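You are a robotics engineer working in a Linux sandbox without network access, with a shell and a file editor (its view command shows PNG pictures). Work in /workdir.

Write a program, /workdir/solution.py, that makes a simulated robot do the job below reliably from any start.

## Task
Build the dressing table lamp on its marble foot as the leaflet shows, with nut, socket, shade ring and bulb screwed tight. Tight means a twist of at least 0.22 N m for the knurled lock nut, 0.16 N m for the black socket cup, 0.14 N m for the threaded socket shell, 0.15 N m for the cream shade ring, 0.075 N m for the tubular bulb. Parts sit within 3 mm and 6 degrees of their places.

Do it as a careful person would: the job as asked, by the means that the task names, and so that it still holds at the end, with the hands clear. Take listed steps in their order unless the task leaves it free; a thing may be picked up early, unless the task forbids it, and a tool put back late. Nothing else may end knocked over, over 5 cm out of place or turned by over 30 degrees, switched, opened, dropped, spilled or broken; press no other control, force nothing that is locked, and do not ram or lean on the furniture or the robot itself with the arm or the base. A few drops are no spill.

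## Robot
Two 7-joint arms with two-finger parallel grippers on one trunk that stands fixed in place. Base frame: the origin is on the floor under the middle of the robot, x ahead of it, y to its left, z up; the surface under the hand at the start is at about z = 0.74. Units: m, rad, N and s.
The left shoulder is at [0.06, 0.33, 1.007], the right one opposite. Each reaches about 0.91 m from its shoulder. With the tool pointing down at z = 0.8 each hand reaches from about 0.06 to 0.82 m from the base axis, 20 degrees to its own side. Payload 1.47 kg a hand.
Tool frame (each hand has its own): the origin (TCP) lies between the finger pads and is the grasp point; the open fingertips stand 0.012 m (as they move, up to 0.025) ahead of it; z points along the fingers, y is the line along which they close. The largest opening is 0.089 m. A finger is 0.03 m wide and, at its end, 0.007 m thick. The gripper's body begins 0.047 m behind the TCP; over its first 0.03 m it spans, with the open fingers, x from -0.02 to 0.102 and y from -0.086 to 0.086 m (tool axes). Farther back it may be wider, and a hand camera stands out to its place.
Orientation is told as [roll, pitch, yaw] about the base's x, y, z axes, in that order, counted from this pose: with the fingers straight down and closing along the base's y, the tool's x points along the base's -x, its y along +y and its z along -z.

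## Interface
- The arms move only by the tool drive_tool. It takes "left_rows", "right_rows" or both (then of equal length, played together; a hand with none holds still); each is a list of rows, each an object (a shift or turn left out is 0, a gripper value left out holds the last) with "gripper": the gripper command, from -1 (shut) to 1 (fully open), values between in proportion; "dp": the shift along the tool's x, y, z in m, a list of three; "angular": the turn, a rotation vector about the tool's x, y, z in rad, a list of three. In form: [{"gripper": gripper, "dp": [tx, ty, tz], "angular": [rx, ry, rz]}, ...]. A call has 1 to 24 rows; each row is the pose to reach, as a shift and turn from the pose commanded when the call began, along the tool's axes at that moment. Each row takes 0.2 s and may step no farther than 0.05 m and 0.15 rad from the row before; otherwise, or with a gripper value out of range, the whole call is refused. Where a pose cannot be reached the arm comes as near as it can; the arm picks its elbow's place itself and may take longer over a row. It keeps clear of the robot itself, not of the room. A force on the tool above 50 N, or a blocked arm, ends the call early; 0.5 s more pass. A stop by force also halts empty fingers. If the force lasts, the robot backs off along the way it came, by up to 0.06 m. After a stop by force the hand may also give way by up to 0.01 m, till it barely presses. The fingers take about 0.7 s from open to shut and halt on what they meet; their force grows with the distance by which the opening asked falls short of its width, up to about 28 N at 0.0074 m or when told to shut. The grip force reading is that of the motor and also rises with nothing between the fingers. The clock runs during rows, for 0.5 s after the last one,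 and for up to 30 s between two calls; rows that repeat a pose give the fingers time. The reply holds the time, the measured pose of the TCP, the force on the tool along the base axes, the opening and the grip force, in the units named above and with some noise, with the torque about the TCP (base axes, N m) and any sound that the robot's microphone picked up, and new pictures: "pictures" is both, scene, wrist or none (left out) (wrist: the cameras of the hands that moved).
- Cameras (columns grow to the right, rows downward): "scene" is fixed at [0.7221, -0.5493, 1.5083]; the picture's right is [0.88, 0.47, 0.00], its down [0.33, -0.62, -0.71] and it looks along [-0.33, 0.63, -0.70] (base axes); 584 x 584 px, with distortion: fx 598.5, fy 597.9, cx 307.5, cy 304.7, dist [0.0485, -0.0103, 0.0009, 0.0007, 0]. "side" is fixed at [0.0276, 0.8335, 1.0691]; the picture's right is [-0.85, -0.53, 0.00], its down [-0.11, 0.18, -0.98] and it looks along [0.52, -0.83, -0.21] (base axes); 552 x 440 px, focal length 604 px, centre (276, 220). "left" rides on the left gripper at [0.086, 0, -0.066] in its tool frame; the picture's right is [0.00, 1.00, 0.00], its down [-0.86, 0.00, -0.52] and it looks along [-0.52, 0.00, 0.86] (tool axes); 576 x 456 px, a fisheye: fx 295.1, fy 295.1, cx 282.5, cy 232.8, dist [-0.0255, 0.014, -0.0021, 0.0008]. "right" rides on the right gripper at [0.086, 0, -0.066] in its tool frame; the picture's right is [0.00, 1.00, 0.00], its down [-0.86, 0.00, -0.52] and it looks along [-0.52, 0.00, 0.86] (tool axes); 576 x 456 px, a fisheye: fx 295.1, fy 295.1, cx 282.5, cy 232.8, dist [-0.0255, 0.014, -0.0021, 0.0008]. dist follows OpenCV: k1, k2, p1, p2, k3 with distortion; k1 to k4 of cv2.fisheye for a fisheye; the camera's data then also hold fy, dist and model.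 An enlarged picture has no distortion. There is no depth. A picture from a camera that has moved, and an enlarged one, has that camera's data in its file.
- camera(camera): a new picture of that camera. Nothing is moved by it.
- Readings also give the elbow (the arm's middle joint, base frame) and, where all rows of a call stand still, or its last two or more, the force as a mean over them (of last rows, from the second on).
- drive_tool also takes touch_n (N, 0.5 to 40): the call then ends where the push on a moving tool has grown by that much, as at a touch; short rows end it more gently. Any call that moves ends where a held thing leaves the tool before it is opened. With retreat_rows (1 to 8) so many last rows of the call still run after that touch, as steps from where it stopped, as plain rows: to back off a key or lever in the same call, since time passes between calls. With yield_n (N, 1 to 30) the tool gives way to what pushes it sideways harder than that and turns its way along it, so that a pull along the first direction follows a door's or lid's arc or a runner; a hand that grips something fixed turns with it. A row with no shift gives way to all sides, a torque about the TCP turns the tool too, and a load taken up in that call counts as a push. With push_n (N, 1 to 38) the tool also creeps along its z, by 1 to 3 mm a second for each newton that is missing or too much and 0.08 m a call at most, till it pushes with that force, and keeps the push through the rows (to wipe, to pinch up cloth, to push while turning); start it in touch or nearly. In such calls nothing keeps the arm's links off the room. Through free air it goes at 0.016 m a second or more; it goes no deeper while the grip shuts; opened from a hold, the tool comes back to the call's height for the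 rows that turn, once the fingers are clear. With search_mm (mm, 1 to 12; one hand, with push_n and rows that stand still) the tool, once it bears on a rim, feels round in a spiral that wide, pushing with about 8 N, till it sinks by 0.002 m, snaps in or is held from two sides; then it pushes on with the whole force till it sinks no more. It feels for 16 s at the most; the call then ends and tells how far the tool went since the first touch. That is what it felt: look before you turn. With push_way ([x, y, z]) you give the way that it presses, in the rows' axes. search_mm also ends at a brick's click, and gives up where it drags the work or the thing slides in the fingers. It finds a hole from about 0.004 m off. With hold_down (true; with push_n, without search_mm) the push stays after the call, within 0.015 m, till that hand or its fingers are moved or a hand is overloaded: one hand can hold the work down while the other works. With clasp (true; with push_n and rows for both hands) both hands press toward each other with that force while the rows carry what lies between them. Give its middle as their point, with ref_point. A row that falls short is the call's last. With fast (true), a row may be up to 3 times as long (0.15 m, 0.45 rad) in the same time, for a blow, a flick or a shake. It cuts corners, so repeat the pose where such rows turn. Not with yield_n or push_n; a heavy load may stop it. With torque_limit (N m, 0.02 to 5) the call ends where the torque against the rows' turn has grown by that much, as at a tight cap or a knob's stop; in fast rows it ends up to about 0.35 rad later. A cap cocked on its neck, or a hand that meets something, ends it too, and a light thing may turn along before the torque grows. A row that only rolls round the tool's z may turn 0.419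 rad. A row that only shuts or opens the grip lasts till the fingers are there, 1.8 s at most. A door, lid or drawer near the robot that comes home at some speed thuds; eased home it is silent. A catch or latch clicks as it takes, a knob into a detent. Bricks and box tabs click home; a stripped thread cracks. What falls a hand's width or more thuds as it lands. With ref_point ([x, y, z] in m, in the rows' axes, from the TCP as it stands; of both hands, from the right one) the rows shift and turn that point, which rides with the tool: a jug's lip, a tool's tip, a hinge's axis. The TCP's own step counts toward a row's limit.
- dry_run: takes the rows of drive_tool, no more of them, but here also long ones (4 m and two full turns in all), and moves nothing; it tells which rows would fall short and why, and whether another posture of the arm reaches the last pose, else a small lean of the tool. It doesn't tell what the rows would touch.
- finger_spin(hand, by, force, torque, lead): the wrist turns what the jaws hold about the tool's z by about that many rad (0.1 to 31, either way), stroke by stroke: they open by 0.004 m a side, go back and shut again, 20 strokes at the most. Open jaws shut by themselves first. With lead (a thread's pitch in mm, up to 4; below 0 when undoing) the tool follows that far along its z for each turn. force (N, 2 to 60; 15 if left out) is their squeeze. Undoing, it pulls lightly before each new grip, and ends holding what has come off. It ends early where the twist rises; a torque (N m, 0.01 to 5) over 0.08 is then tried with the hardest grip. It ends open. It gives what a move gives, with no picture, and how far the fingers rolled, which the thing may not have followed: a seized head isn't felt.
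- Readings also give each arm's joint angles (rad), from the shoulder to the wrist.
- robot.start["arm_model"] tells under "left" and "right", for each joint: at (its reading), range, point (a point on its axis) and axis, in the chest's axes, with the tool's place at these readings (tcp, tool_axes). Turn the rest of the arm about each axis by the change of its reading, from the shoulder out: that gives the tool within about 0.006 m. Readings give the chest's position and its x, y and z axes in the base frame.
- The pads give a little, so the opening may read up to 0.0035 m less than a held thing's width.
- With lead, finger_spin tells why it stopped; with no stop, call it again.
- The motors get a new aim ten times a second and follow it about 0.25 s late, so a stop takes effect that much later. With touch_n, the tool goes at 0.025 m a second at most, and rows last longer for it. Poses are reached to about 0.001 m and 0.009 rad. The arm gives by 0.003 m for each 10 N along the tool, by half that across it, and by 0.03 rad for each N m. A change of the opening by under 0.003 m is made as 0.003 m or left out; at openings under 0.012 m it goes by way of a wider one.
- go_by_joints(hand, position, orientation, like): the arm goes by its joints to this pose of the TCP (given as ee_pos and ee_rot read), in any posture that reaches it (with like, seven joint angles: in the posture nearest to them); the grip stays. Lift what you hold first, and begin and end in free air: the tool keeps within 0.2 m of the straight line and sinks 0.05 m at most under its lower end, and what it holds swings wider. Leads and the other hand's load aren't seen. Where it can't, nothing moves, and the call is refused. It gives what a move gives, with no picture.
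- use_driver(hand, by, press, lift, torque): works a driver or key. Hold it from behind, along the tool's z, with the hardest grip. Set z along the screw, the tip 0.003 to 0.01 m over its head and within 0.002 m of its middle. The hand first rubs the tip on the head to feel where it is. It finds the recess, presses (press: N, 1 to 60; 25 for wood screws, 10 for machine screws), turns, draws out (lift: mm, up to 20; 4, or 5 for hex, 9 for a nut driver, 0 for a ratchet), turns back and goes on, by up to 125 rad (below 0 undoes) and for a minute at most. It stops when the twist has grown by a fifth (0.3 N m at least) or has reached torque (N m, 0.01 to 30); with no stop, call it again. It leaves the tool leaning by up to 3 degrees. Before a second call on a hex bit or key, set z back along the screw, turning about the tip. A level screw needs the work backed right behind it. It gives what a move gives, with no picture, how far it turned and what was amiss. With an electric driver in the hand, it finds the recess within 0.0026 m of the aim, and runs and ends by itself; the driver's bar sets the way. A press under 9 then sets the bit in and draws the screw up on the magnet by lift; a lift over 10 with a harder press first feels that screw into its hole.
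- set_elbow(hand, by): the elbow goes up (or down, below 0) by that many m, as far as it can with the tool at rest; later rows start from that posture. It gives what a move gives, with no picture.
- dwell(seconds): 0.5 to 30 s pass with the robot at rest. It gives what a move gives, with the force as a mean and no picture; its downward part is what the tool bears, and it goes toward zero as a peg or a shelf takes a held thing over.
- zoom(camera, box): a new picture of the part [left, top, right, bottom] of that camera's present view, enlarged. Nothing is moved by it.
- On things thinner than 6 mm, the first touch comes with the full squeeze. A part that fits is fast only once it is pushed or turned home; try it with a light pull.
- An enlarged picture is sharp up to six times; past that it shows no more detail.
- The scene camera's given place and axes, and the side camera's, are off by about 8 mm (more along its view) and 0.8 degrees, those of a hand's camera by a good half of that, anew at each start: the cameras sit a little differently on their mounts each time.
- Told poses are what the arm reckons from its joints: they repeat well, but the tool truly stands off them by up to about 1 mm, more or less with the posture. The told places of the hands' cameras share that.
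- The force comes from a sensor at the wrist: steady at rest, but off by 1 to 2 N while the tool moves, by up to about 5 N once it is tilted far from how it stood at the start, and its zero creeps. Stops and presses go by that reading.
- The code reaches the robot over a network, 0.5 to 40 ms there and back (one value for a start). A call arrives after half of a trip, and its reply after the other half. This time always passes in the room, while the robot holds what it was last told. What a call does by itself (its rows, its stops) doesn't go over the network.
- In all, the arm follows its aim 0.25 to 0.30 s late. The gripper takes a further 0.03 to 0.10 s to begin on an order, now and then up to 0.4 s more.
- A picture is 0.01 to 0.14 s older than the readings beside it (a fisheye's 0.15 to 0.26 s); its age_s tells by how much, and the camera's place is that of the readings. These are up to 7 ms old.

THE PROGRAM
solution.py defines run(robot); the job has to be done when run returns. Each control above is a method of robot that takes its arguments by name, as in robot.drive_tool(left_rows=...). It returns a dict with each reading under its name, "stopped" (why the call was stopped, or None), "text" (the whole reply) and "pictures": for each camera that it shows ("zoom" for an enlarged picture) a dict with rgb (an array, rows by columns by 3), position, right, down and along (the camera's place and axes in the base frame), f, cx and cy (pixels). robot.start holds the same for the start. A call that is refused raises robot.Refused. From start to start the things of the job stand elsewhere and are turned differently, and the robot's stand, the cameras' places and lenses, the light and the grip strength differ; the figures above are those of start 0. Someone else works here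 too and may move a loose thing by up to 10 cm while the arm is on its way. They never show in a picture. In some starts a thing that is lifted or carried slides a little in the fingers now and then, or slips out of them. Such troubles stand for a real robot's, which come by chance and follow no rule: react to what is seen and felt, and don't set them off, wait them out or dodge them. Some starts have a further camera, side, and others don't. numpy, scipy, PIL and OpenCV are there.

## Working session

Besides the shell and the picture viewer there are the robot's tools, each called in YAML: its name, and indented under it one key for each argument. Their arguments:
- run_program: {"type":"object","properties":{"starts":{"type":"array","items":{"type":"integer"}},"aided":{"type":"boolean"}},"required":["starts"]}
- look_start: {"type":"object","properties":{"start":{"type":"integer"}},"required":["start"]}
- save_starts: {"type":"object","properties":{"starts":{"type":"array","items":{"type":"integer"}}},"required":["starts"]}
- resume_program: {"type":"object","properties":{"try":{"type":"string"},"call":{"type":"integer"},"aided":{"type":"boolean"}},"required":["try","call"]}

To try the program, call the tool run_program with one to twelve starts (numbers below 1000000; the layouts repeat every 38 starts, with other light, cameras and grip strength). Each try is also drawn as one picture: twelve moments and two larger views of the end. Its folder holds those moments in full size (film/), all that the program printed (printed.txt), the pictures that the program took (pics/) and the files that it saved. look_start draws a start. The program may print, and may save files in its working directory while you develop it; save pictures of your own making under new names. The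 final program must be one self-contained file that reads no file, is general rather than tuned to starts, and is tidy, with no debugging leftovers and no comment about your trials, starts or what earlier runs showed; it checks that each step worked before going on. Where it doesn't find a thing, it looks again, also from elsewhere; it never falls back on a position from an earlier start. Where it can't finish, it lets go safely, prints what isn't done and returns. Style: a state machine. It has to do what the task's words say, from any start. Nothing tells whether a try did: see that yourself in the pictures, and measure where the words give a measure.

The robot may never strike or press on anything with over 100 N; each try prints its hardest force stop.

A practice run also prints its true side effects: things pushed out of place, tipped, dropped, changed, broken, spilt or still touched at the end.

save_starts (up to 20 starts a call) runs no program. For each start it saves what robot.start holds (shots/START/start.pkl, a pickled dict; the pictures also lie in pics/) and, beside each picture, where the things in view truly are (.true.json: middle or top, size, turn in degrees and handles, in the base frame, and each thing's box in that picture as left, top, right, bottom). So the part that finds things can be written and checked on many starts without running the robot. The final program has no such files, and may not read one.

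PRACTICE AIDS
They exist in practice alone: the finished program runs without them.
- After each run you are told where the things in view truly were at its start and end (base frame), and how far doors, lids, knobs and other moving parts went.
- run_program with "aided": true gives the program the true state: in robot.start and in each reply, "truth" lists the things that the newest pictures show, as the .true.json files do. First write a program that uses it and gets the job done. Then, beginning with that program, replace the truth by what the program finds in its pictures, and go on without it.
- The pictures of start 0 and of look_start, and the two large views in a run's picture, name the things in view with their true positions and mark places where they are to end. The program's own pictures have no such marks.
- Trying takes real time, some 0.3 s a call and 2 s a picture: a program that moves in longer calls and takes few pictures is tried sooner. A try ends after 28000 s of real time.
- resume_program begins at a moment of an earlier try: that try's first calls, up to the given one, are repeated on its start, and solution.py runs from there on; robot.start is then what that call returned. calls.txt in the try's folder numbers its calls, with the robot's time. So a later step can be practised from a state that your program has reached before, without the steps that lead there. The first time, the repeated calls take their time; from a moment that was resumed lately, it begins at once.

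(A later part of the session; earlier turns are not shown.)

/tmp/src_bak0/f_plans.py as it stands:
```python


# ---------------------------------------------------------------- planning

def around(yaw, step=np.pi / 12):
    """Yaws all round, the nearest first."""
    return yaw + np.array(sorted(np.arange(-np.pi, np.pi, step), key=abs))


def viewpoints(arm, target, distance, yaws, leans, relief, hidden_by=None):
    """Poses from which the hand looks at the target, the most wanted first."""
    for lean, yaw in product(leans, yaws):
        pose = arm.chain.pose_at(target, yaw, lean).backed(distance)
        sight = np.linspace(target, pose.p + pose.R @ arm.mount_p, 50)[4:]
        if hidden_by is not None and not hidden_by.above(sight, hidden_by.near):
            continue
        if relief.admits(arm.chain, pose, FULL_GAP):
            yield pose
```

```bash
cd /workdir; cat src/e_bench.py src/f_plans.py
```

```text
# ---------------------------------------------------------------- what stands where

SURE = 0.6


class Relief:
    """The heights that a hand has to keep above; things count as wider by the margin."""

    def __init__(self, ground, heights, margin):
        self.close = np.maximum(cv2.dilate(ground, disc(0.002)), cv2.dilate(heights, disc(margin)))
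        self.near = cv2.dilate(self.close, disc(0.006)) + 0.003
        self.far = cv2.dilate(self.near, np.ones((19, 19), np.uint8)) + 0.018
        self.over_all = np.maximum(self.far, MAT_Z + CHIMNEY.height + 0.012)
        self.arm_room = cv2.dilate(self.near, np.ones((45, 45), np.uint8)) + 0.05

    @staticmethod
    def above(points, heights):
        return bool(np.all(points[:, 2] > heights[cell_of(points)]))

    def clears(self, pose, gap):
        """Whether the hand fits there, and so may come straight down to there."""
        fingers, rest = hand_points(round(gap, 3))
        R = pose.R
        return (self.above(pose.p + fingers @ R.T, self.close)
                and self.above(pose.p + rest @ R.T, self.near))

    def clears_arm(self, chain, q, shoulder_room=0.22):
        p, R, joints, _ = chain.forward(q)
        links = np.linspace([joints[3], joints[4], joints[6]],
                            [joints[4], joints[6], p - 0.19 * R[:, 2]], 6).reshape(-1, 3)
        other_shoulder = chain.shoulder[:2] * (1, -1)
        return (np.linalg.norm(links[:, :2] - other_shoulder, axis=1).min() > shoulder_room
                and self.above(links, self.arm_room))

    def passes(self, chain, q, points, care):
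        """Whether these points of the tool's frame have room to swing by.

        With care of 1 so must the arm; with 2 they also pass over any part not known of.
        """
        p, R, _, _ = chain.forward(q)
        return (self.above(p + points @ R.T, self.over_all if care > 1 else self.far)
                and (care < 1 or self.clears_arm(chain, q, 0.2)))

    def admits(self, chain, pose, gap, most_strain=np.inf):
        """Whether the arm reaches the pose and has room there."""
        q = chain.solve(pose) if self.clears(pose, gap) else None
        return q is not None and strain(q) < most_strain and self.clears_arm(chain, q)


class Bench:
    """The table with its mat, the loose things, and the lamp from its foot upwards."""

    def __init__(self, shoulders):
        self.shoulders = shoulders
        self.things, self.lamp, self.rejected = [], [], []
        self.mat_seen, self.mat, self.table, self.bare, self.bulky = np.zeros(
            (5, *CELLS.shape[:2]), bool)

    def take_in(self, plan):
        self.mat_seen |= plan.mat
        self.mat = filled(self.mat_seen, lambda cells: cv2.boxPoints(cv2.minAreaRect(cells)))
        self.table |= plan.table
        self.bare |= plan.bare
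        clutter = self.table & ~self.bare & ~self.mat
        self.bulky = clutter & grown(grown(clutter, -0.035), 0.04)

    def missing(self, expected, least_match=0.0):
        """Those of the expected shapes whose place is not known."""
        left = list(expected)
        for thing in self.things:
            if thing.shape in left and thing.match > least_match:
                left.remove(thing.shape)
        return left

    def apart_from(self, thing):
        return [other for other in self.things if not other.overlaps(thing)]

    def reject(self, thing):
        self.things.remove(thing)
        self.rejected.append(thing)

    def unlikeliness(self, thing):
        """It counts against a find to lie far from the mat, or to have been rejected before."""
        times = sum(old.shape is thing.shape and old.overlaps(thing) for old in self.rejected)
        return 0.07 * (times + (not grown(self.mat, 0.12)[cell_of(thing.p)]))

    def forget_moved(self, plan):
        """Drops the things in whose place the picture shows bare ground."""
        def is_gone(thing):
            cells = plan.covered(thing)
            return cells.any() and plan.bare[cells].mean() > 0.5

        self.things = [thing for thing in self.things if not is_gone(thing)]

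    def accounted_for(self, plan):
        return np.any([self.bulky, *map(plan.covered, self.things + self.lamp)], axis=0)

    def spots_to_look_at(self, plan):
        """Cells in the patches that no known thing accounts for, each with a point over it."""
        patchy = plan.odd & ~grown(self.accounted_for(plan), 0.004) & grown(self.mat, 0.25)
        depth = cv2.distanceTransform(patchy.astype(np.uint8), cv2.DIST_L2, 5) * CELL
        while depth.max() > 0.005:
            cell = np.unravel_index(depth.argmax(), depth.shape)
            depth[np.linalg.norm(CELLS - CELLS[cell], axis=2) < 0.035] = 0
            sight = plan.view.p - np.r_[CELLS[cell], MAT_Z]
            yield cell, np.r_[CELLS[cell], MAT_Z] + 0.012 * sight / sight[2]

    def identify(self, plan, zoom, expected):
        """Looks closely at the plan view's patches for the shapes that are missing or in doubt."""
        doubtful = [thing for thing in self.things if thing.match <= SURE]
        self.things = [thing for thing in self.things if thing.match > SURE]
        to_beat = {thing.shape: thing.match for thing in doubtful}
        spots = [(cell, point, zoom(point, 0.075)) for cell, point
                 in islice(self.spots_to_look_at(plan), 30 if self.missing(expected) else 0)]
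        for axes, least in ((STANDING, 0.67), (ANY_WAY, 0.5)):
            shapes = list(dict.fromkeys(self.missing(expected)))
            taken = self.accounted_for(plan)
            found = [thing for cell, point, view in spots if shapes and not taken[cell]
                     for thing in recognise(view, point, shapes, axes, self.ground,
                                            self.things + self.lamp)]
            for thing in found:
                thing.match -= self.unlikeliness(thing)
            for thing in sorted(found, key=lambda thing: -thing.match - 2 * thing.shape.size):
                cells = plan.covered(thing)
                if (thing.match > max(least, to_beat.get(thing.shape, 0))
                        and thing.shape in self.missing(expected)
                        and cells.sum() < 2 * (cells & ~taken).sum()
                        and cells.sum() < 3 * (cells & plan.odd).sum()):
                    self.things.append(thing)
                    taken |= cells
        for thing in doubtful:
            if thing.shape in self.missing(expected) and self.apart_from(thing) == self.things:
                self.things.append(thing)

    @property
    def ground(self):
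        """The levels on which loose things can rest."""
        ground = np.where(self.mat, MAT_Z, TABLE_Z).astype(np.float32)
        ground[np.linalg.norm(CELLS - self.foot.p[:2], axis=2) < 0.068] = FOOT_Z
        return ground

    @property
    def foot(self):
        return self.lamp[0]

    def place_lamp(self, foot):
        self.lamp = [foot] + [part.moved(foot.p - self.foot.p) for part in self.lamp[1:]]

    def on_lamp(self, height):
        return np.r_[self.foot.p[:2], height]

    @property
    def lamp_top(self):
        return max(thing.points[:, 2].max() for thing in self.lamp)

    def free_spots(self, relief, shape):
        """Places on the mat with room for the shape, the roomiest first."""
        room = cv2.distanceTransform((relief.close < MAT_Z + 0.001).astype(np.uint8), cv2.DIST_L2, 5)
        room = room * CELL * grown(self.mat, -shape.size - 0.012)
        for _ in range(10):
            cell = np.unravel_index(room.argmax(), room.shape)
            if room[cell] > shape.size + 0.01:
                yield np.r_[CELLS[cell], MAT_Z]
            room[np.linalg.norm(CELLS - CELLS[cell], axis=2) < 0.07] = 0

    def heights(self, without=()):
        """Bulky things count as slopes that rise away from the robot, as the leaflet does."""
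        slope = np.minimum(1.5 * CELL * np.cumsum(self.bulky, axis=0), 0.27)
        heights = (TABLE_Z + np.where(self.bulky, 0.008 + slope, 0)).astype(np.float32)
        pieces = [piece for thing in self.things + self.lamp if thing not in without
                  for piece in thing.pieces]
        for piece in sorted(pieces, key=lambda piece: piece[:, 2].max()):
            corners = np.round((piece[:, 1::-1] - CORNER[::-1]) / CELL * 8).astype(np.int32)
            cv2.fillConvexPoly(heights, cv2.convexHull(corners), piece[:, 2].max(), shift=3)
        for shoulder in self.shoulders:
            heights[np.linalg.norm(CELLS - shoulder[:2], axis=2) < 0.08] = shoulder[2] + 0.06
        return heights

    def relief(self, without=(), margin=0.004):
        return Relief(self.ground, self.heights(without), margin)


# ---------------------------------------------------------------- planning

LEAST_LEAN, MOST_LEAN = -1.25, 0.7
MOUNT_LEANS = (0.0, 0.3, -0.3, 0.55, -0.55, 0.64)
SET_DOWN_LEANS = (0.0, 0.25, -0.25, 0.5, -0.5, 0.38, -0.75, -1.0, -1.1, -1.2)
HOVER = 0.04


@dataclass(frozen=True)
class Leeway:
    """The margin round other things, the fingers' spare opening, and the arm's greatest strain."""
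    margin: float
    opening: float
    strain: float = np.inf


AMPLE, FAIR, TIGHT = Leeway(0.007, 0.016, 0.2), Leeway(0.004, 0.012), Leeway(0.002, 0.008)


def around(yaw, step=np.pi / 12):
    """Yaws all round, the nearest first."""
    return yaw + np.array(sorted(np.arange(-np.pi, np.pi, step), key=abs))


def nearest_first(arms, p):
    return sorted(arms, key=lambda arm: np.linalg.norm(p - arm.chain.shoulder))


def viewpoints(arm, target, distance, yaws, leans, relief):
    """Poses from which the hand looks at the target, the most wanted first."""
    for lean, yaw in product(leans, yaws):
        pose = arm.chain.pose_at(target, yaw, lean).backed(distance)
        if relief.admits(arm.chain, pose, FULL_GAP):
            yield pose


def uprighting(load):
    """The tool's lean and roll at which a thing, given in the tool's frame, stands upright."""
    return -np.arcsin(load.R[0, 2]), np.arctan2(load.R[1, 2], -load.R[2, 2])


def carrying(arm, load, middle, *attitude):
    """The tool's pose that has the middle of its load at that place."""
    pose = arm.chain.pose_at(middle, *attitude)
    return pose.shifted(-pose.R @ load.p)


def square_yaws(load, socket, near):
    """The yaws that line a held square peg up with its socket, the nearest first."""
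    peg = tool_frame(0, *uprighting(load)) @ load.R[:, 0]
    yaw = np.arctan2(socket.R[1, 0], socket.R[0, 0]) - np.arctan2(peg[1], peg[0])
    return around(near + wrap(yaw - near, np.pi / 2), np.pi / 2)


def above(pose, thing):
    """The pose, raised till the fingertips are well over the thing."""
    tips = pose.p + fingertips(thing.shape.width) @ pose.R.T
    return pose.shifted(UP * max(0.03, thing.points[:, 2].max() + 0.018 - tips[:, 2].min()))


def landed(pose, load):
    """The pose, lowered till the load or else the fingertips are down on the mat."""
    tips = pose.p + fingertips(load.shape.width) @ pose.R.T
    lowest = min(load.carried(pose).points[:, 2].min(), tips[:, 2].min() - 0.0008)
    return pose.shifted(UP * (MAT_Z - lowest))


def let_go(thing):
    """How a thing that is let go on the mat comes to rest."""
    if thing.tilt < 0.8:
        thing = thing.aligned(UP)
    return thing.moved(UP * (MAT_Z - thing.points[:, 2].min()))


def fingertips(gap):
    side = gap / 2 + 0.007
    return np.array(list(product((-0.015, 0.015), (-side, side), [tip_reach(gap)])))


def tips_over_underside(load):
    return np.min((fingertips(load.shape.width) - load.p) @ load.R[:, 2]) + load.shape.height / 2


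def firmness(load):
    """How far within the pads the best stretch of a held thing's band lies."""
    low, high = load.shape.band
    band = load.p + np.arange(low, high + 1e-4, 0.001)[:, None] * load.R[:, 2]
    inside = np.minimum(0.015 - np.abs(band[:, 0]), tip_reach(load.shape.width) - band[:, 2])
    inside = np.sort(np.clip(inside, 0, 0.008))
    return inside[-10:].mean() + 0.1 * inside.mean() - 0.02 * abs(band[:, 0].mean())


@lru_cache(maxsize=None)
def holds(shape, upright):
    """Ways to hold a shape that stands upright at that lean of the tool, the firmest first."""
    R, boxes = tool_frame(0, upright).T, hand_boxes(shape.width + 0.002)[:-3]

    def has_room(load):
        points = load.points[:, None]
        return not np.all((points > boxes[:, 0]) & (points < boxes[:, 1]), axis=2).any()

    def hold(x, depth):
        load = Thing(shape, (x, 0, tip_reach(shape.width) - depth) - shape.band.mean() * R[:, 2], R)
        return load.moved(R[:, 2] * wrap(tips_over_underside(load), 0.0005))

    loads = [hold(x, depth) for x in np.linspace(-0.01, 0.01, 21)
             for depth in np.arange(-0.002, 0.014, 0.0005)]
    return [load for load in sorted(loads, key=firmness, reverse=True)
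            if firmness(load) > 0.0006 and has_room(load)]


def suits(step, load, slack=0.0):
    """Whether a hand that holds the part like this keeps off the lamp and its rod."""
    axis, shape = load.R[:, 2], load.shape
    underside = load.p - axis * shape.height / 2
    rod = np.linspace(underside, underside + max(FOOT.height - 0.003 - step.seat, 0) * axis, 60)
    low, high = hand_boxes(shape.width)[8:].transpose(1, 0, 2)
    room = np.linalg.norm(rod[:, None] - np.clip(rod[:, None], low, high), axis=2).min()
    return tips_over_underside(load) > step.tips - 0.0001 - slack and room > 0.0065 - slack


@lru_cache(maxsize=None)
def holds_to_mount(step):
    """Leans, the firmest first, each with the holds that suit the step and are firm enough."""
    found = {lean: [load for load in holds(step.shape, lean) if suits(step, load)]
             for lean in MOUNT_LEANS}
    best = {lean: firmness(loads[0]) for lean, loads in found.items() if loads}
    return {lean: [load for load in found[lean] if firmness(load) > 0.45 * max(best.values())]
            for lean in sorted(best, key=lambda lean: -round(best[lean], 3))}


@lru_cache(maxsize=None)
def holds_to_set_down(shape, lean, slant):
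    """The holds in which the shape, at that slant, meets the ground before the fingers do."""
    up = tool_frame(0, lean)[2]
    return [load for load in holds(shape, lean + slant)
            if (fingertips(shape.width) @ up).min() > (load.points @ up).min() + 0.0009]


def attitudes(thing, upright, yaw):
    """Ways to turn the tool to the thing for holds with that upright lean, the handiest first."""
    ends = [thing.axis, -thing.axis] if thing.shape.symmetric else [thing.axis]
    frames = [frame_about(end, heading(yaw) if thing.is_flat else UP) for end in ends]
    found = [attitude_of(frame @ tool_frame(spin, upright)) for frame in frames for spin in around(0)]
    return sorted((way for way in found if LEAST_LEAN < way[1] < MOST_LEAN and abs(way[2]) < 0.65),
                  key=lambda way: awkwardness(way, yaw))


def awkwardness(attitude, yaw):
    return 0.5 * abs(wrap(attitude[0] - yaw)) + abs(attitude[1]) + 2 * abs(attitude[2])


@dataclass
class Grasp:
    """How an arm takes a thing, and where it sets it down if it cannot go straight to the lamp."""
    arm: Arm
    pose: Pose
    load: Thing
    opening: float
    set_down: Pose = None


class Planner:
    """Finds ways to bring one thing to its place on the lamp, other than the shunned grasps."""

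    def __init__(self, bench, arms, step, thing=None, leeway=FAIR, shunned=()):
        self.bench, self.arms, self.step, self.shunned = bench, arms, step, shunned
        self.opening, self.most_strain = step.shape.width + leeway.opening, leeway.strain
        self.relief = bench.relief([thing], leeway.margin)
        self.round_lamp = bench.relief([thing, *bench.lamp], leeway.margin)
        self.rise = bench.lamp_top + HOVER + step.shape.height / 2 - step.rest

    def seat_poses(self, arm, load, yaws):
        """Poses in which the arm has its load on the lamp, each with the strain of hovering over."""
        for yaw in yaws:
            pose = carrying(arm, load, self.bench.on_lamp(self.step.rest), yaw, *uprighting(load))
            if self.round_lamp.admits(arm.chain, pose, self.opening):
                q = arm.chain.solve(pose.shifted(UP * self.rise))
                if q is not None and strain(q) < self.most_strain:
                    yield pose, strain(q)

    def grasp(self, arm, thing, attitude, loads):
        """The firmest of these holds that the hand has room for, if any."""
        R = tool_frame(*attitude)
        if any(old.arm is arm and np.linalg.norm(turn_between(old.pose.R, R)) < 0.5
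               for old in self.shunned):
            return None
        places = thing.p - np.reshape([load.p for load in loads], (-1, 3)) @ R.T
        tips = places[:, None] + fingertips(thing.shape.width) @ R.T
        free = np.all(tips[..., 2] > self.relief.close[cell_of(tips)] + 0.0005, axis=1)
        for i in np.flatnonzero(free)[:100:14]:
            pose = carrying(arm, loads[i], thing.p, *attitude)
            if self.relief.clears(pose, self.opening):
                return Grasp(arm, pose, loads[i], self.opening)
        return None

    def reaches(self, arm, pose, thing):
        return (self.relief.admits(arm.chain, pose, self.opening, self.most_strain)
                and arm.chain.solve(above(pose, thing)) is not None)

    def to_lamp(self, thing):
        """A grasp that takes it straight to the lamp: if it stands, or would not stand set down."""
        if not (thing.is_flat and thing.tilt < 1 or thing.shape is BULB):
            return None
        for (upright, loads), arm in product(holds_to_mount(self.step).items(),
                                             nearest_first(self.arms, thing.p)):
            for attitude in attitudes(thing, upright, arm.pose.yaw) if loads else []:
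                grasp = self.grasp(arm, thing, attitude, loads)
                if grasp and self.reaches(arm, grasp.pose, thing):
                    if any(self.seat_poses(arm, grasp.load, around(attitude[0], np.pi / 6))):
                        return grasp
                    break
        return None

    def shifting_grasps(self, thing, slants):
        """Grasps from which it can be set down at one of these slants, each with the lean for it."""
        options = []
        for rank, arm in enumerate(nearest_first(self.arms, thing.p)):
            for lean, slant in product(SET_DOWN_LEANS, slants):
                loads = holds_to_set_down(thing.shape, lean, slant)
                for attitude in attitudes(thing, lean + slant, arm.pose.yaw) if loads else []:
                    grasp = self.grasp(arm, thing, attitude, loads)
                    if grasp:
                        cost = (rank + abs(lean) + 2.5 * abs(slant) + awkwardness(attitude, arm.pose.yaw)
                                - 1000 * min(firmness(grasp.load), 0.0045))
                        options.append((cost, grasp, lean))
        for _, grasp, lean in sorted(options, key=lambda option: option[0]):
            if self.reaches(grasp.arm, grasp.pose, thing):
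                yield grasp, lean

    def set_down_pose(self, arm, load, lean):
        """Where to put the load down at that lean, so that it can be taken on from there."""
        for spot in self.bench.free_spots(self.relief, load.shape):
            for yaw in around(arm.chain.bearing(spot) + np.pi, np.pi / 6):
                pose = landed(carrying(arm, load, spot, yaw, lean), load)
                placed = let_go(load.carried(pose))
                if self.reaches(arm, pose, placed):
                    if self.to_lamp(placed) or (not placed.is_flat
                                                and any(self.shifting_grasps(placed, [0.0]))):
                        return pose
                    break
        return None

    def to_mat(self, thing, slants):
        """A grasp that takes it to a free spot on the mat."""
        for grasp, lean in islice(self.shifting_grasps(thing, slants), 6):
            grasp.set_down = self.set_down_pose(grasp.arm, grasp.load, lean)
            if grasp.set_down:
                return grasp
        return None

    def to_stand(self, thing):
        """A grasp that stands it up; a squat thing settles by itself from a slant."""
        is_squat = thing.shape.height < thing.shape.radius
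        return self.to_mat(thing, (0.0, 0.3, -0.3, 0.55, -0.55) if is_squat else (0.0,))

    def to_lie(self, thing):
        """A grasp that lays it down where there is room to stand it up."""
        return self.to_mat(thing, (np.pi / 2, -np.pi / 2)) if thing.tilt > 1 else None


def plan_grasp(bench, arms, step, thing, shunned):
    """The most direct way with room to spare; a tight one only as a last resort."""
    for leeways in ((AMPLE, FAIR), (TIGHT,)):
        planners = [Planner(bench, arms, step, thing, leeway, shunned) for leeway in leeways]
        for way, planner in product((Planner.to_lamp, Planner.to_stand, Planner.to_lie), planners):
            grasp = way(planner, thing)
            if grasp:
                return grasp
    return None
```

```bash
cd /workdir; cat src/g_look.py src/h_job.py
```

```text
# ---------------------------------------------------------------- looking closely

def foot_in(view, point):
    """The foot near the point on the mat, as this one picture shows it."""
    foot = Search(view, point + UP * FOOT.height / 2, 0.04, FOOT.size).place(FOOT, UP, MAT_Z)
    foot = resting(foot, view.p, MAT_Z)
    sight = unit(view.p - foot.p)
    return max((fit(foot.moved(sight * by), [view], slack=(0.02,) * 3 + (1e-5,) * 3)
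                for by in (-0.012, 0, 0.012)), key=lambda thing: thing.match)


def fit_mount(arm, foot, views):
    """Fits the camera's place on its mount to views of the foot from all round."""
    height = UP * (MAT_Z + FOOT.height / 2)
    seen = [foot_in(view, foot.p - UP * FOOT.height / 2).p - height for view in views]
    slopes = np.vstack([np.hstack([np.eye(3)[:, :2], -view.R]) for view in views])
    x = np.linalg.lstsq(slopes, np.concatenate(seen), rcond=None)[0]
    arm.mount_error[:3] += x[2:]
    for view in views:
        view.correct(arm.mount_error)
    foot = Thing(FOOT, height + np.r_[x[:2], 0])
    for reach in (0.004, 0.002):
        foot = fit(foot, views, reach, (0.02, 0.02) + (1e-5,) * 4, mount_error=arm.mount_error)
    return foot


def examine(arm, thing, bench):
    """What really lies where the thing is thought to be, if anything."""
    view = arm.zoom(thing.p, thing.shape.size + 0.022)
    others = bench.apart_from(thing) + bench.lamp
    alike = {step.shape for step in LEAFLET} | set(STANDS)
    found = (recognise(view, thing.p, [thing.shape], ANY_WAY, bench.ground, others, 0.015)
             + recognise(view, thing.p, alike, STANDING, bench.ground, others, 0.015))
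    best = max(found, key=lambda seen: seen.match + 0.04 * seen.is_flat
               + 0.08 * (seen.shape is thing.shape))
    return best if best.match > 0.45 else None


def search_foot(arm, shape, bench):
    """The thing of that shape that lies on the lamp's foot, as a list of one or none."""
    points = [bench.on_lamp(FOOT_Z + 0.01) + 0.042 * heading(yaw) for yaw in around(0, np.pi / 3)]
    found = [thing for point in points for thing in recognise(
        arm.zoom(point, shape.size + 0.035), point, [shape], ANY_WAY, bench.ground, bench.lamp)]
    return sorted((thing for thing in found if thing.match > 0.55
                   and 0.015 < np.linalg.norm((thing.p - bench.foot.p)[:2]) < 0.075),
                  key=lambda thing: -thing.match)[:1]


def measure_load(arm):
    """Where the held thing sits in the hand: about where it was taken, unless it has slid."""
    pose = arm.pose
    expected = arm.load.carried(pose)
    view = arm.zoom(expected.p, expected.shape.size + 0.012)
    expected = best_spin(fit(expected, [view], 0.002, (0.002, 0.001, 0.0002) + (0.002,) * 3, pose.R),
                         [view])
    spin = pose.R.T @ expected.axis * 0.1
    firm = fit(expected, [view], 0.002, np.r_[0.003, 0.001, 0.0002, np.abs(spin) + 0.002], pose.R)
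    loose = max((fit(expected.moved(-UP * sag), [view], 0.004, (0.01, 0.001, 0.01, 0.1, 0.3, 0.3),
                     pose.R) for sag in (0, 0.004, 0.008)), key=lambda thing: thing.match)
    best = loose if loose.match > firm.match + 0.06 else firm
    if best.match < 0.3:
        raise Trouble(f"the {best.shape.name} is not to be made out in the hand")
    return best.seen_from(pose)


def measure_lamp(arm, thing, lamp):
    """Where a part of the lamp is, on the footing that it stands level at its height."""
    view = arm.zoom(thing.p, thing.shape.size + 0.012)
    others = [other for other in lamp[1:] if other.shape is not thing.shape]
    others += [arm.load.carried(arm.pose)] if arm.load else []
    slack = (0.005, 0.005, 1e-5, 1e-5, 1e-5, 0.1)
    ahead = unit((thing.p - view.p) * (1, 1, 0))
    fits = [fit(thing.moved(by * ahead), [view], reach, slack, others=others)
            for by, reach in ((0, 0.004), (0, 0.002), (-0.002, 0.002), (0.002, 0.002))]
    thing = best_spin(max(fits, key=lambda seen: seen.match), [view], others)
    return fit(thing, [view], 0.002, slack, others=others)


# ---------------------------------------------------------------- the job

class State(Enum):
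    CLEAR_VIEW = auto()
    FIND_FOOT = auto()
    CALIBRATE = auto()
    CHOOSE = auto()
    SURVEY = auto()
    APPROACH = auto()
    PICK = auto()
    SET_DOWN = auto()
    ALIGN = auto()
    PUT_ON = auto()
    SCREW = auto()
    UNSCREW = auto()
    CHECK = auto()
    RECOVER = auto()
    INSPECT = auto()
    PUT_BACK = auto()
    PARK = auto()
    GIVE_UP = auto()
    END = auto()


class Job:
    """The state machine: each state has a method of its name, which returns the next state."""

    STATIONS = [(-0.06, 0.14), (-0.06, -0.14), (0.06, -0.22), (0.06, 0.22), (-0.12, 0.3),
                (-0.12, -0.3), (0.1, -0.03), (-0.14, 0.03)]
    ROUND_THE_FOOT = [(2.3, 0), (1.2, -0.45), (0.75, 0), (-0.75, 0), (-1.2, 0.45), (-2.3, 0)]
    PATIENCE = 12

    def __init__(self, robot):
        readings = dict(robot.start)
        self.arms = [Arm(robot, side, readings) for side in ("right", "left")]
        self.bench = Bench([arm.chain.shoulder for arm in self.arms])
        self.uncalibrated = list(self.arms)
        self.to_do = list(LEAFLET)
        self.stations, self.shunned = [], []
        self.thing = self.grasp = self.seat = self.failed = None
        self.troubles = self.approaches = 0
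        self.turns = 0.0

    def run(self):
        state = State.CLEAR_VIEW
        while state is not State.END:
            if self.troubles > 2 * self.PATIENCE:
                state = State.GIVE_UP
            try:
                state = getattr(self, state.name.lower())()
            except (Trouble, ValueError, IndexError, cv2.error) as trouble:
                self.note(trouble)
                if state is not State.RECOVER:
                    self.failed = state
                state = State.END if state is State.GIVE_UP else State.RECOVER
        if self.to_do:
            print("Not done:", ", ".join(step.shape.name for step in self.to_do))
        else:
            print("The lamp is built.")

    def note(self, trouble):
        print(f"Trouble: {trouble}.")
        self.troubles += 1

    @property
    def step(self):
        return self.to_do[0]

    @property
    def name(self):
        return self.step.shape.name

    @property
    def expected(self):
        return [step.shape for step in self.to_do] + STANDS

    @property
    def onto(self):
        """The thing on the lamp that centres the next part."""
        if self.step.onto is ROD_END:
            return Thing(ROD_END, self.bench.on_lamp(MAT_Z + FOOT.height - ROD_END.height / 2))
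        return next(thing for thing in self.bench.lamp if thing.shape is self.step.onto)

    @property
    def other_yaw(self):
        """A turn that makes each new try come from another side."""
        return wrap(1.3 * self.troubles)

    def go(self, arm, pose, gap=None):
        """Brings the arm to the pose, with the other one out of the way."""
        relief = self.bench.relief()
        if self.arm is not arm and not self.arm.is_home:
            self.arm.travel(self.arm.home, relief)
        self.arm = arm
        arm.travel(pose, relief, gap)

    def look_at(self, target, distance, yaw, arms, leans=(0, 0.3, -0.3), spread=np.pi):
        """Points an empty hand at the target. Returns whether one of these arms could do so."""
        relief, yaws = self.bench.relief(), [y for y in around(yaw) if abs(y - yaw) <= spread]
        for arm in arms:
            for pose in viewpoints(arm, target, distance, yaws, leans, relief):
                self.go(arm, pose, FULL_GAP)
                return True
        return False

    def rise(self, over=0.0):
        """Draws the hand straight up, till it and its load are clear of what stands below."""
        arm = self.arm
        points = np.vstack([arm.p + fingertips(arm.gap) @ arm.R.T, arm.p,
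                            *([arm.load.carried(arm.pose).points] if arm.load else [])])
        below = self.bench.relief(margin=0.02).close[cell_of(points)].max()
        arm.move(arm.pose.shifted(UP * max(max(below, over) + 0.02 - points[:, 2].min(), 0)), 0.015)

    def release(self):
        arm = self.arm
        arm.load = None
        if self.grasp and arm.gap < self.grasp.opening - 0.003:
            arm.set_gap(self.grasp.opening)

    def plan_search(self, near=None):
        """Lines up the places over which to look, the nearest to that point first."""
        self.stations = [self.bench.on_lamp(MAT_Z) + (x, y, 0) for x, y in self.STATIONS]
        if near is not None:
            self.stations.append(np.r_[near[:2], MAT_Z])
            self.stations.sort(key=lambda station: np.linalg.norm(station - near))

    def clear_view(self):
        for arm in self.arms if self.troubles % 2 else self.arms[::-1]:
            arm.move(arm.pose.at_height(max(arm.p[2], 1.1)))
            arm.swing(arm.home)
        self.arm = self.arms[self.troubles // 2 % 2]
        return State.FIND_FOOT

    def find_foot(self):
        arm, bench = self.arm, self.bench
        height = max(1.12, bench.lamp_top + 0.13) if bench.lamp else 1.12
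        arm.move(arm.pose.at_height(height))
        for x, outwards in ((0.38, 0.04), (0.42, 0.14), (0.34, -0.06)):
            arm.swing(arm.chain.pose_at(np.array([x, outwards * arm.outwards, height]), 0))
            arm.move(arm.pose)
            plan = arm.plan_view()
            bench.take_in(plan)
            for patch in patches(grown(plan.odd & plan.mat, -0.045))[:1]:
                point = np.r_[CELLS[patch].mean(axis=0), MAT_Z]
                sight = plan.view.p - point
                point[:2] += (FOOT_Z - MAT_Z) * sight[:2] / sight[2]
                view = arm.zoom(point + UP * 0.06, 0.14)
                foot = resting(foot_in(view, point), view.p, MAT_Z)
                if foot.match > 0.4:
                    bench.place_lamp(foot)
                    return State.CALIBRATE if self.uncalibrated else State.RECOVER
        raise Trouble("the marble foot is not in sight")

    def calibrate(self):
        arm, foot, views = self.uncalibrated[0], self.bench.foot, []
        for yaw, lean in self.ROUND_THE_FOOT:
            yaw = arm.chain.bearing(foot.p) + np.pi + yaw * arm.outwards
            if self.look_at(foot.p, 0.15, yaw, [arm], (lean, lean / 2, 0), spread=0.6):
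                views.append(arm.zoom(foot.p, 0.115))
        foot = fit_mount(arm, foot, views) if len(views) > 3 else None
        if foot is None or foot.match < 0.35:
            arm.mount_error[:] = 0
            raise Trouble("the views of the foot do not agree")
        self.bench.place_lamp(foot)
        self.bench.mat_seen[:] = False
        self.uncalibrated.remove(arm)
        self.plan_search()
        return State.CALIBRATE if self.uncalibrated else State.CHOOSE

    def choose(self):
        if not self.to_do or self.troubles > self.PATIENCE:
            return State.PARK
        if self.stations and self.bench.missing(self.expected, SURE):
            return State.SURVEY
        self.stations = []
        things = [thing for thing in self.bench.things if thing.shape is self.step.shape]
        if not things:
            self.note(f"the {self.name} is not in sight")
            return State.INSPECT
        self.thing = max(things, key=lambda thing: thing.match + thing.is_flat)
        return State.APPROACH

    def survey(self):
        bench, target = self.bench, self.stations.pop(0)
        yaw = self.other_yaw if self.troubles > 2 else 0
        if self.look_at(target, 0.37, yaw, nearest_first(self.arms, target)):
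            plan = self.arm.plan_view()
            bench.take_in(plan)
            bench.forget_moved(plan)
            bench.identify(plan, self.arm.zoom, self.expected)
        return State.CHOOSE

    def approach(self):
        thing, bench = self.thing, self.bench
        self.approaches += 1
        if self.approaches % 6 == 0:
            raise Trouble(f"the {self.name} is hard to come by")
        grasp = self.grasp = plan_grasp(bench, self.arms, self.step, thing, self.shunned)
        if grasp is None:
            if not self.shunned:
                bench.reject(thing)
                self.plan_search(thing.p)
            self.shunned = []
            raise Trouble(f"there is no way to take the {self.name}")
        self.go(grasp.arm, above(grasp.pose, thing), grasp.opening)
        seen = examine(grasp.arm, thing, bench)
        if seen is None or seen.shape is not thing.shape:
            bench.reject(thing)
            bench.things += [seen] if seen else []
            self.note(f"the {self.name} is not where it was")
            self.plan_search(thing.p)
            return State.CHOOSE
        bench.things = [other for other in bench.apart_from(seen) if other is not thing] + [seen]
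        swing = np.cross(thing.axis, seen.axis) * np.sign(thing.axis @ seen.axis)
        if (seen.is_flat != thing.is_flat or abs(seen.tilt - thing.tilt) > 1
                or np.linalg.norm(seen.p - thing.p) > 0.006 or np.linalg.norm(swing) > 0.12):
            return State.CHOOSE
        self.thing = seen
        grasp.pose = carrying(grasp.arm, grasp.load, seen.p,
                              *attitude_of(turn(swing) @ grasp.pose.R))
        return State.PICK

    def pick(self):
        arm, grasp, thing = self.arm, self.grasp, self.thing
        arm.move(above(grasp.pose, thing))
        arm.move(grasp.pose, 0.004, touch_n=6)
        if arm.p[2] > grasp.pose.p[2] + 0.004:
            raise Trouble(f"the hand met something on its way down to the {self.name}")
        arm.set_gap(0)
        if not -0.005 < arm.gap - thing.shape.width < 0.003:
            raise Trouble(f"the fingers missed the {self.name}")
        held = thing.seen_from(arm.pose)
        arm.load = Thing(thing.shape, held.p * (1, 0, 1),
                         frame_about(grasp.load.R[:, 2], held.R[:, 0]))
        self.bench.things.remove(thing)
        arm.move(above(grasp.pose, thing), 0.015)
        return State.SET_DOWN if grasp.set_down else State.ALIGN

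    def set_down(self):
        arm, pose = self.arm, self.grasp.set_down
        planned = arm.load.carried(pose)
        self.go(arm, above(pose, planned))
        arm.load = measure_load(arm)
        if planned.tilt < 0.1 and LEAST_LEAN < uprighting(arm.load)[0] < MOST_LEAN:
            pose = carrying(arm, arm.load, planned.p, pose.yaw, *uprighting(arm.load))
        pose = landed(pose, arm.load)
        arm.move(pose.shifted(UP * 0.012), 0.01)
        arm.move(pose.shifted(-UP * 0.014), 0.0015, touch_n=4)
        self.bench.things.append(let_go(arm.load.carried(arm.pose)))
        self.release()
        self.rise()
        return State.CHOOSE

    def align(self):
        arm, step, onto = self.arm, self.step, self.onto
        planner = Planner(self.bench, self.arms, step, leeway=TIGHT)
        wanted = arm.pose.yaw + self.other_yaw
        yaws = square_yaws(arm.load, onto, wanted) if step.shape is CORE else around(wanted)
        seats = list(planner.seat_poses(arm, arm.load, yaws))
        if not seats:
            raise Trouble(f"there is no room to put on the {self.name}")
        seat, _ = min(seats, key=lambda seat: abs(seat[0].yaw - wanted) + 10 * seat[1])
        self.go(arm, seat.shifted(UP * planner.rise))
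        for _ in range(3):
            arm.load = measure_load(arm)
            if not suits(step, arm.load, 0.003):
                self.note(f"the {self.name} has slid in the fingers")
                return State.PUT_BACK
            onto = measure_lamp(arm, onto, self.bench.lamp)
            if onto.match < 0.3:
                self.note("the lamp is not where it was")
                return State.FIND_FOOT
            yaw = square_yaws(arm.load, onto, seat.yaw)[0] if step.shape is CORE else seat.yaw
            seat = carrying(arm, arm.load, np.r_[onto.p[:2], step.rest], yaw, *uprighting(arm.load))
            over, was = seat.shifted(UP * planner.rise), arm.pose
            if (np.linalg.norm(over.p - was.p) < 0.004
                    and np.abs(over.attitude - was.attitude).max() < 0.1):
                break
            arm.move(over)
        self.seat = seat
        return State.PUT_ON

    def put_on(self):
        arm, step, seat = self.arm, self.step, self.seat
        entry = self.bench.lamp_top + 0.004 + step.shape.height / 2
        arm.move(seat.shifted(UP * (entry - step.rest)), 0.02)
        touches, beyond = 0, 0.002
        while arm.p[2] > seat.p[2] + 0.0012 and touches < 2 and beyond < 0.007:
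            touches += arm.move(seat.shifted(-UP * beyond), 0.0015, touch_n=8)
            beyond += 0.002
        if arm.p[2] > seat.p[2] + 0.0033:
            raise Trouble(f"the {self.name} did not go down")
        self.thing = replace(arm.load, p=arm.load.p * (1, 0, 1)).carried(arm.pose).aligned(UP)
        self.turns = 0.0
        self.release()
        return State.SCREW if step.thread else State.CHECK

    def screwing_pose(self):
        """The hand upright round the threaded part, as low as it is once that is screwed home."""
        step = self.step
        return Pose(np.r_[self.thing.p[:2], MAT_Z + step.seat + step.tips
                          + tip_reach(step.shape.width)], self.arm.pose.yaw)

    def screw(self):
        arm, thread, home = self.arm, self.step.thread, self.screwing_pose()
        if abs(arm.pose.lean) + abs(arm.pose.roll) > 0.1:
            arm.move(above(arm.pose, self.thing))
            arm.move(above(home, self.thing))
        stopped = None
        while not stopped and self.turns < thread.turns + 3:
            left = max(thread.turns - self.turns, 1)
            arm.move(self.screwing_pose().shifted(UP * left * thread.lead), 0.02)
            reply = arm.spin(by=min(31, 2 * np.pi * (left + 0.5)), lead=1000 * thread.lead,
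                             torque=thread.torque)
            self.turns += max(reply["fingers rolled"] / (2 * np.pi), 0.05)
            stopped = reply["stopped"]
        if stopped and "torque asked for" not in stopped:
            raise Trouble(stopped)
        if stopped and self.turns > thread.turns - 0.75:
            return State.CHECK
        self.note(f"the {self.name} has not caught its thread")
        return State.UNSCREW

    def unscrew(self):
        arm, thread = self.arm, self.step.thread
        for _ in range(4):
            arm.spin(by=-31, lead=-1000 * thread.lead)
            if arm.gap < self.step.shape.width + 0.003:
                thing = replace(self.thing, p=np.r_[self.thing.p[:2], self.step.rest + 0.002])
                arm.load = thing.seen_from(arm.pose)
                return State.RECOVER
        raise Trouble(f"the {self.name} does not come off")

    def check(self):
        step, lamp = self.step, self.bench.lamp
        thing = replace(self.thing, p=np.r_[self.thing.p[:2], step.home])
        self.rise(over=thing.points[:, 2].max())
        seen = measure_lamp(self.arm, thing, lamp)
        if seen.match < 0.4 or np.linalg.norm(seen.p - thing.p) > 0.004:
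            raise Trouble(f"the {self.name} is not to be seen in its place")
        lamp.append(seen)
        self.to_do.pop(0)
        self.troubles = self.approaches = 0
        self.shunned, self.bench.rejected = [], []
        return State.CHOOSE

    def recover(self):
        arm, failed = self.arm, self.failed
        self.failed = None
        if self.uncalibrated:
            return State.CLEAR_VIEW if self.troubles <= self.PATIENCE else State.END
        if arm.is_holding:
            self.rise()
            is_stuck = self.troubles % 3 == 0 or self.troubles > self.PATIENCE
            return State.PUT_BACK if is_stuck or self.grasp.set_down else State.ALIGN
        is_lost = arm.load is not None
        if is_lost:
            self.plan_search(arm.p)
        if failed in (State.APPROACH, State.PICK) and self.grasp:
            self.shunned.append(self.grasp)
        self.release()
        self.rise()
        is_on_lamp = failed in (State.SCREW, State.UNSCREW, State.CHECK, State.INSPECT)
        return State.INSPECT if is_lost or is_on_lamp else State.CHOOSE

    def inspect(self):
        """Looks for a lost part on the lamp and on its foot, before searching the table."""
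        bench, step = self.bench, self.step
        if self.troubles > self.PATIENCE:
            return State.PARK
        target = bench.on_lamp(step.rest)
        distance = max(bench.lamp_top - step.rest, step.shape.height / 2) + 0.06
        if not self.look_at(target, distance, self.other_yaw, nearest_first(self.arms, target)):
            raise Trouble("the lamp cannot be looked at")
        seen = measure_lamp(self.arm, Thing(step.shape, target), bench.lamp)
        if seen.match > 0.55:
            self.thing = seen
            return State.SCREW if step.thread else State.CHECK
        if measure_lamp(self.arm, self.onto, bench.lamp).match < 0.3:
            self.note("the lamp is not where it was")
            return State.FIND_FOOT
        if not self.stations:
            bench.things = []
            self.plan_search()
        bench.things += search_foot(self.arm, step.shape, bench)
        return State.CHOOSE

    def put_back(self):
        """Finds a place for the held part, else the one it came from, to take it afresh."""
        arm, planner = self.arm, Planner(self.bench, self.arms, self.step)
        lean = np.clip(uprighting(arm.load)[0], LEAST_LEAN, MOST_LEAN)
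        self.grasp.set_down = planner.set_down_pose(arm, arm.load, lean) or self.grasp.pose
        return State.SET_DOWN

    def park(self):
        self.go(self.arm, self.arm.home)
        return State.END

    def give_up(self):
        """Lowers what the hand still holds till it rests on something, and lets go of it."""
        arm = self.arm
        if arm.is_holding:
            arm.move(landed(arm.pose, arm.load).shifted(-UP * 0.014), 0.004, touch_n=4)
        self.release()
        self.rise()
        return State.END


def run(robot):
    Job(robot).run()
```

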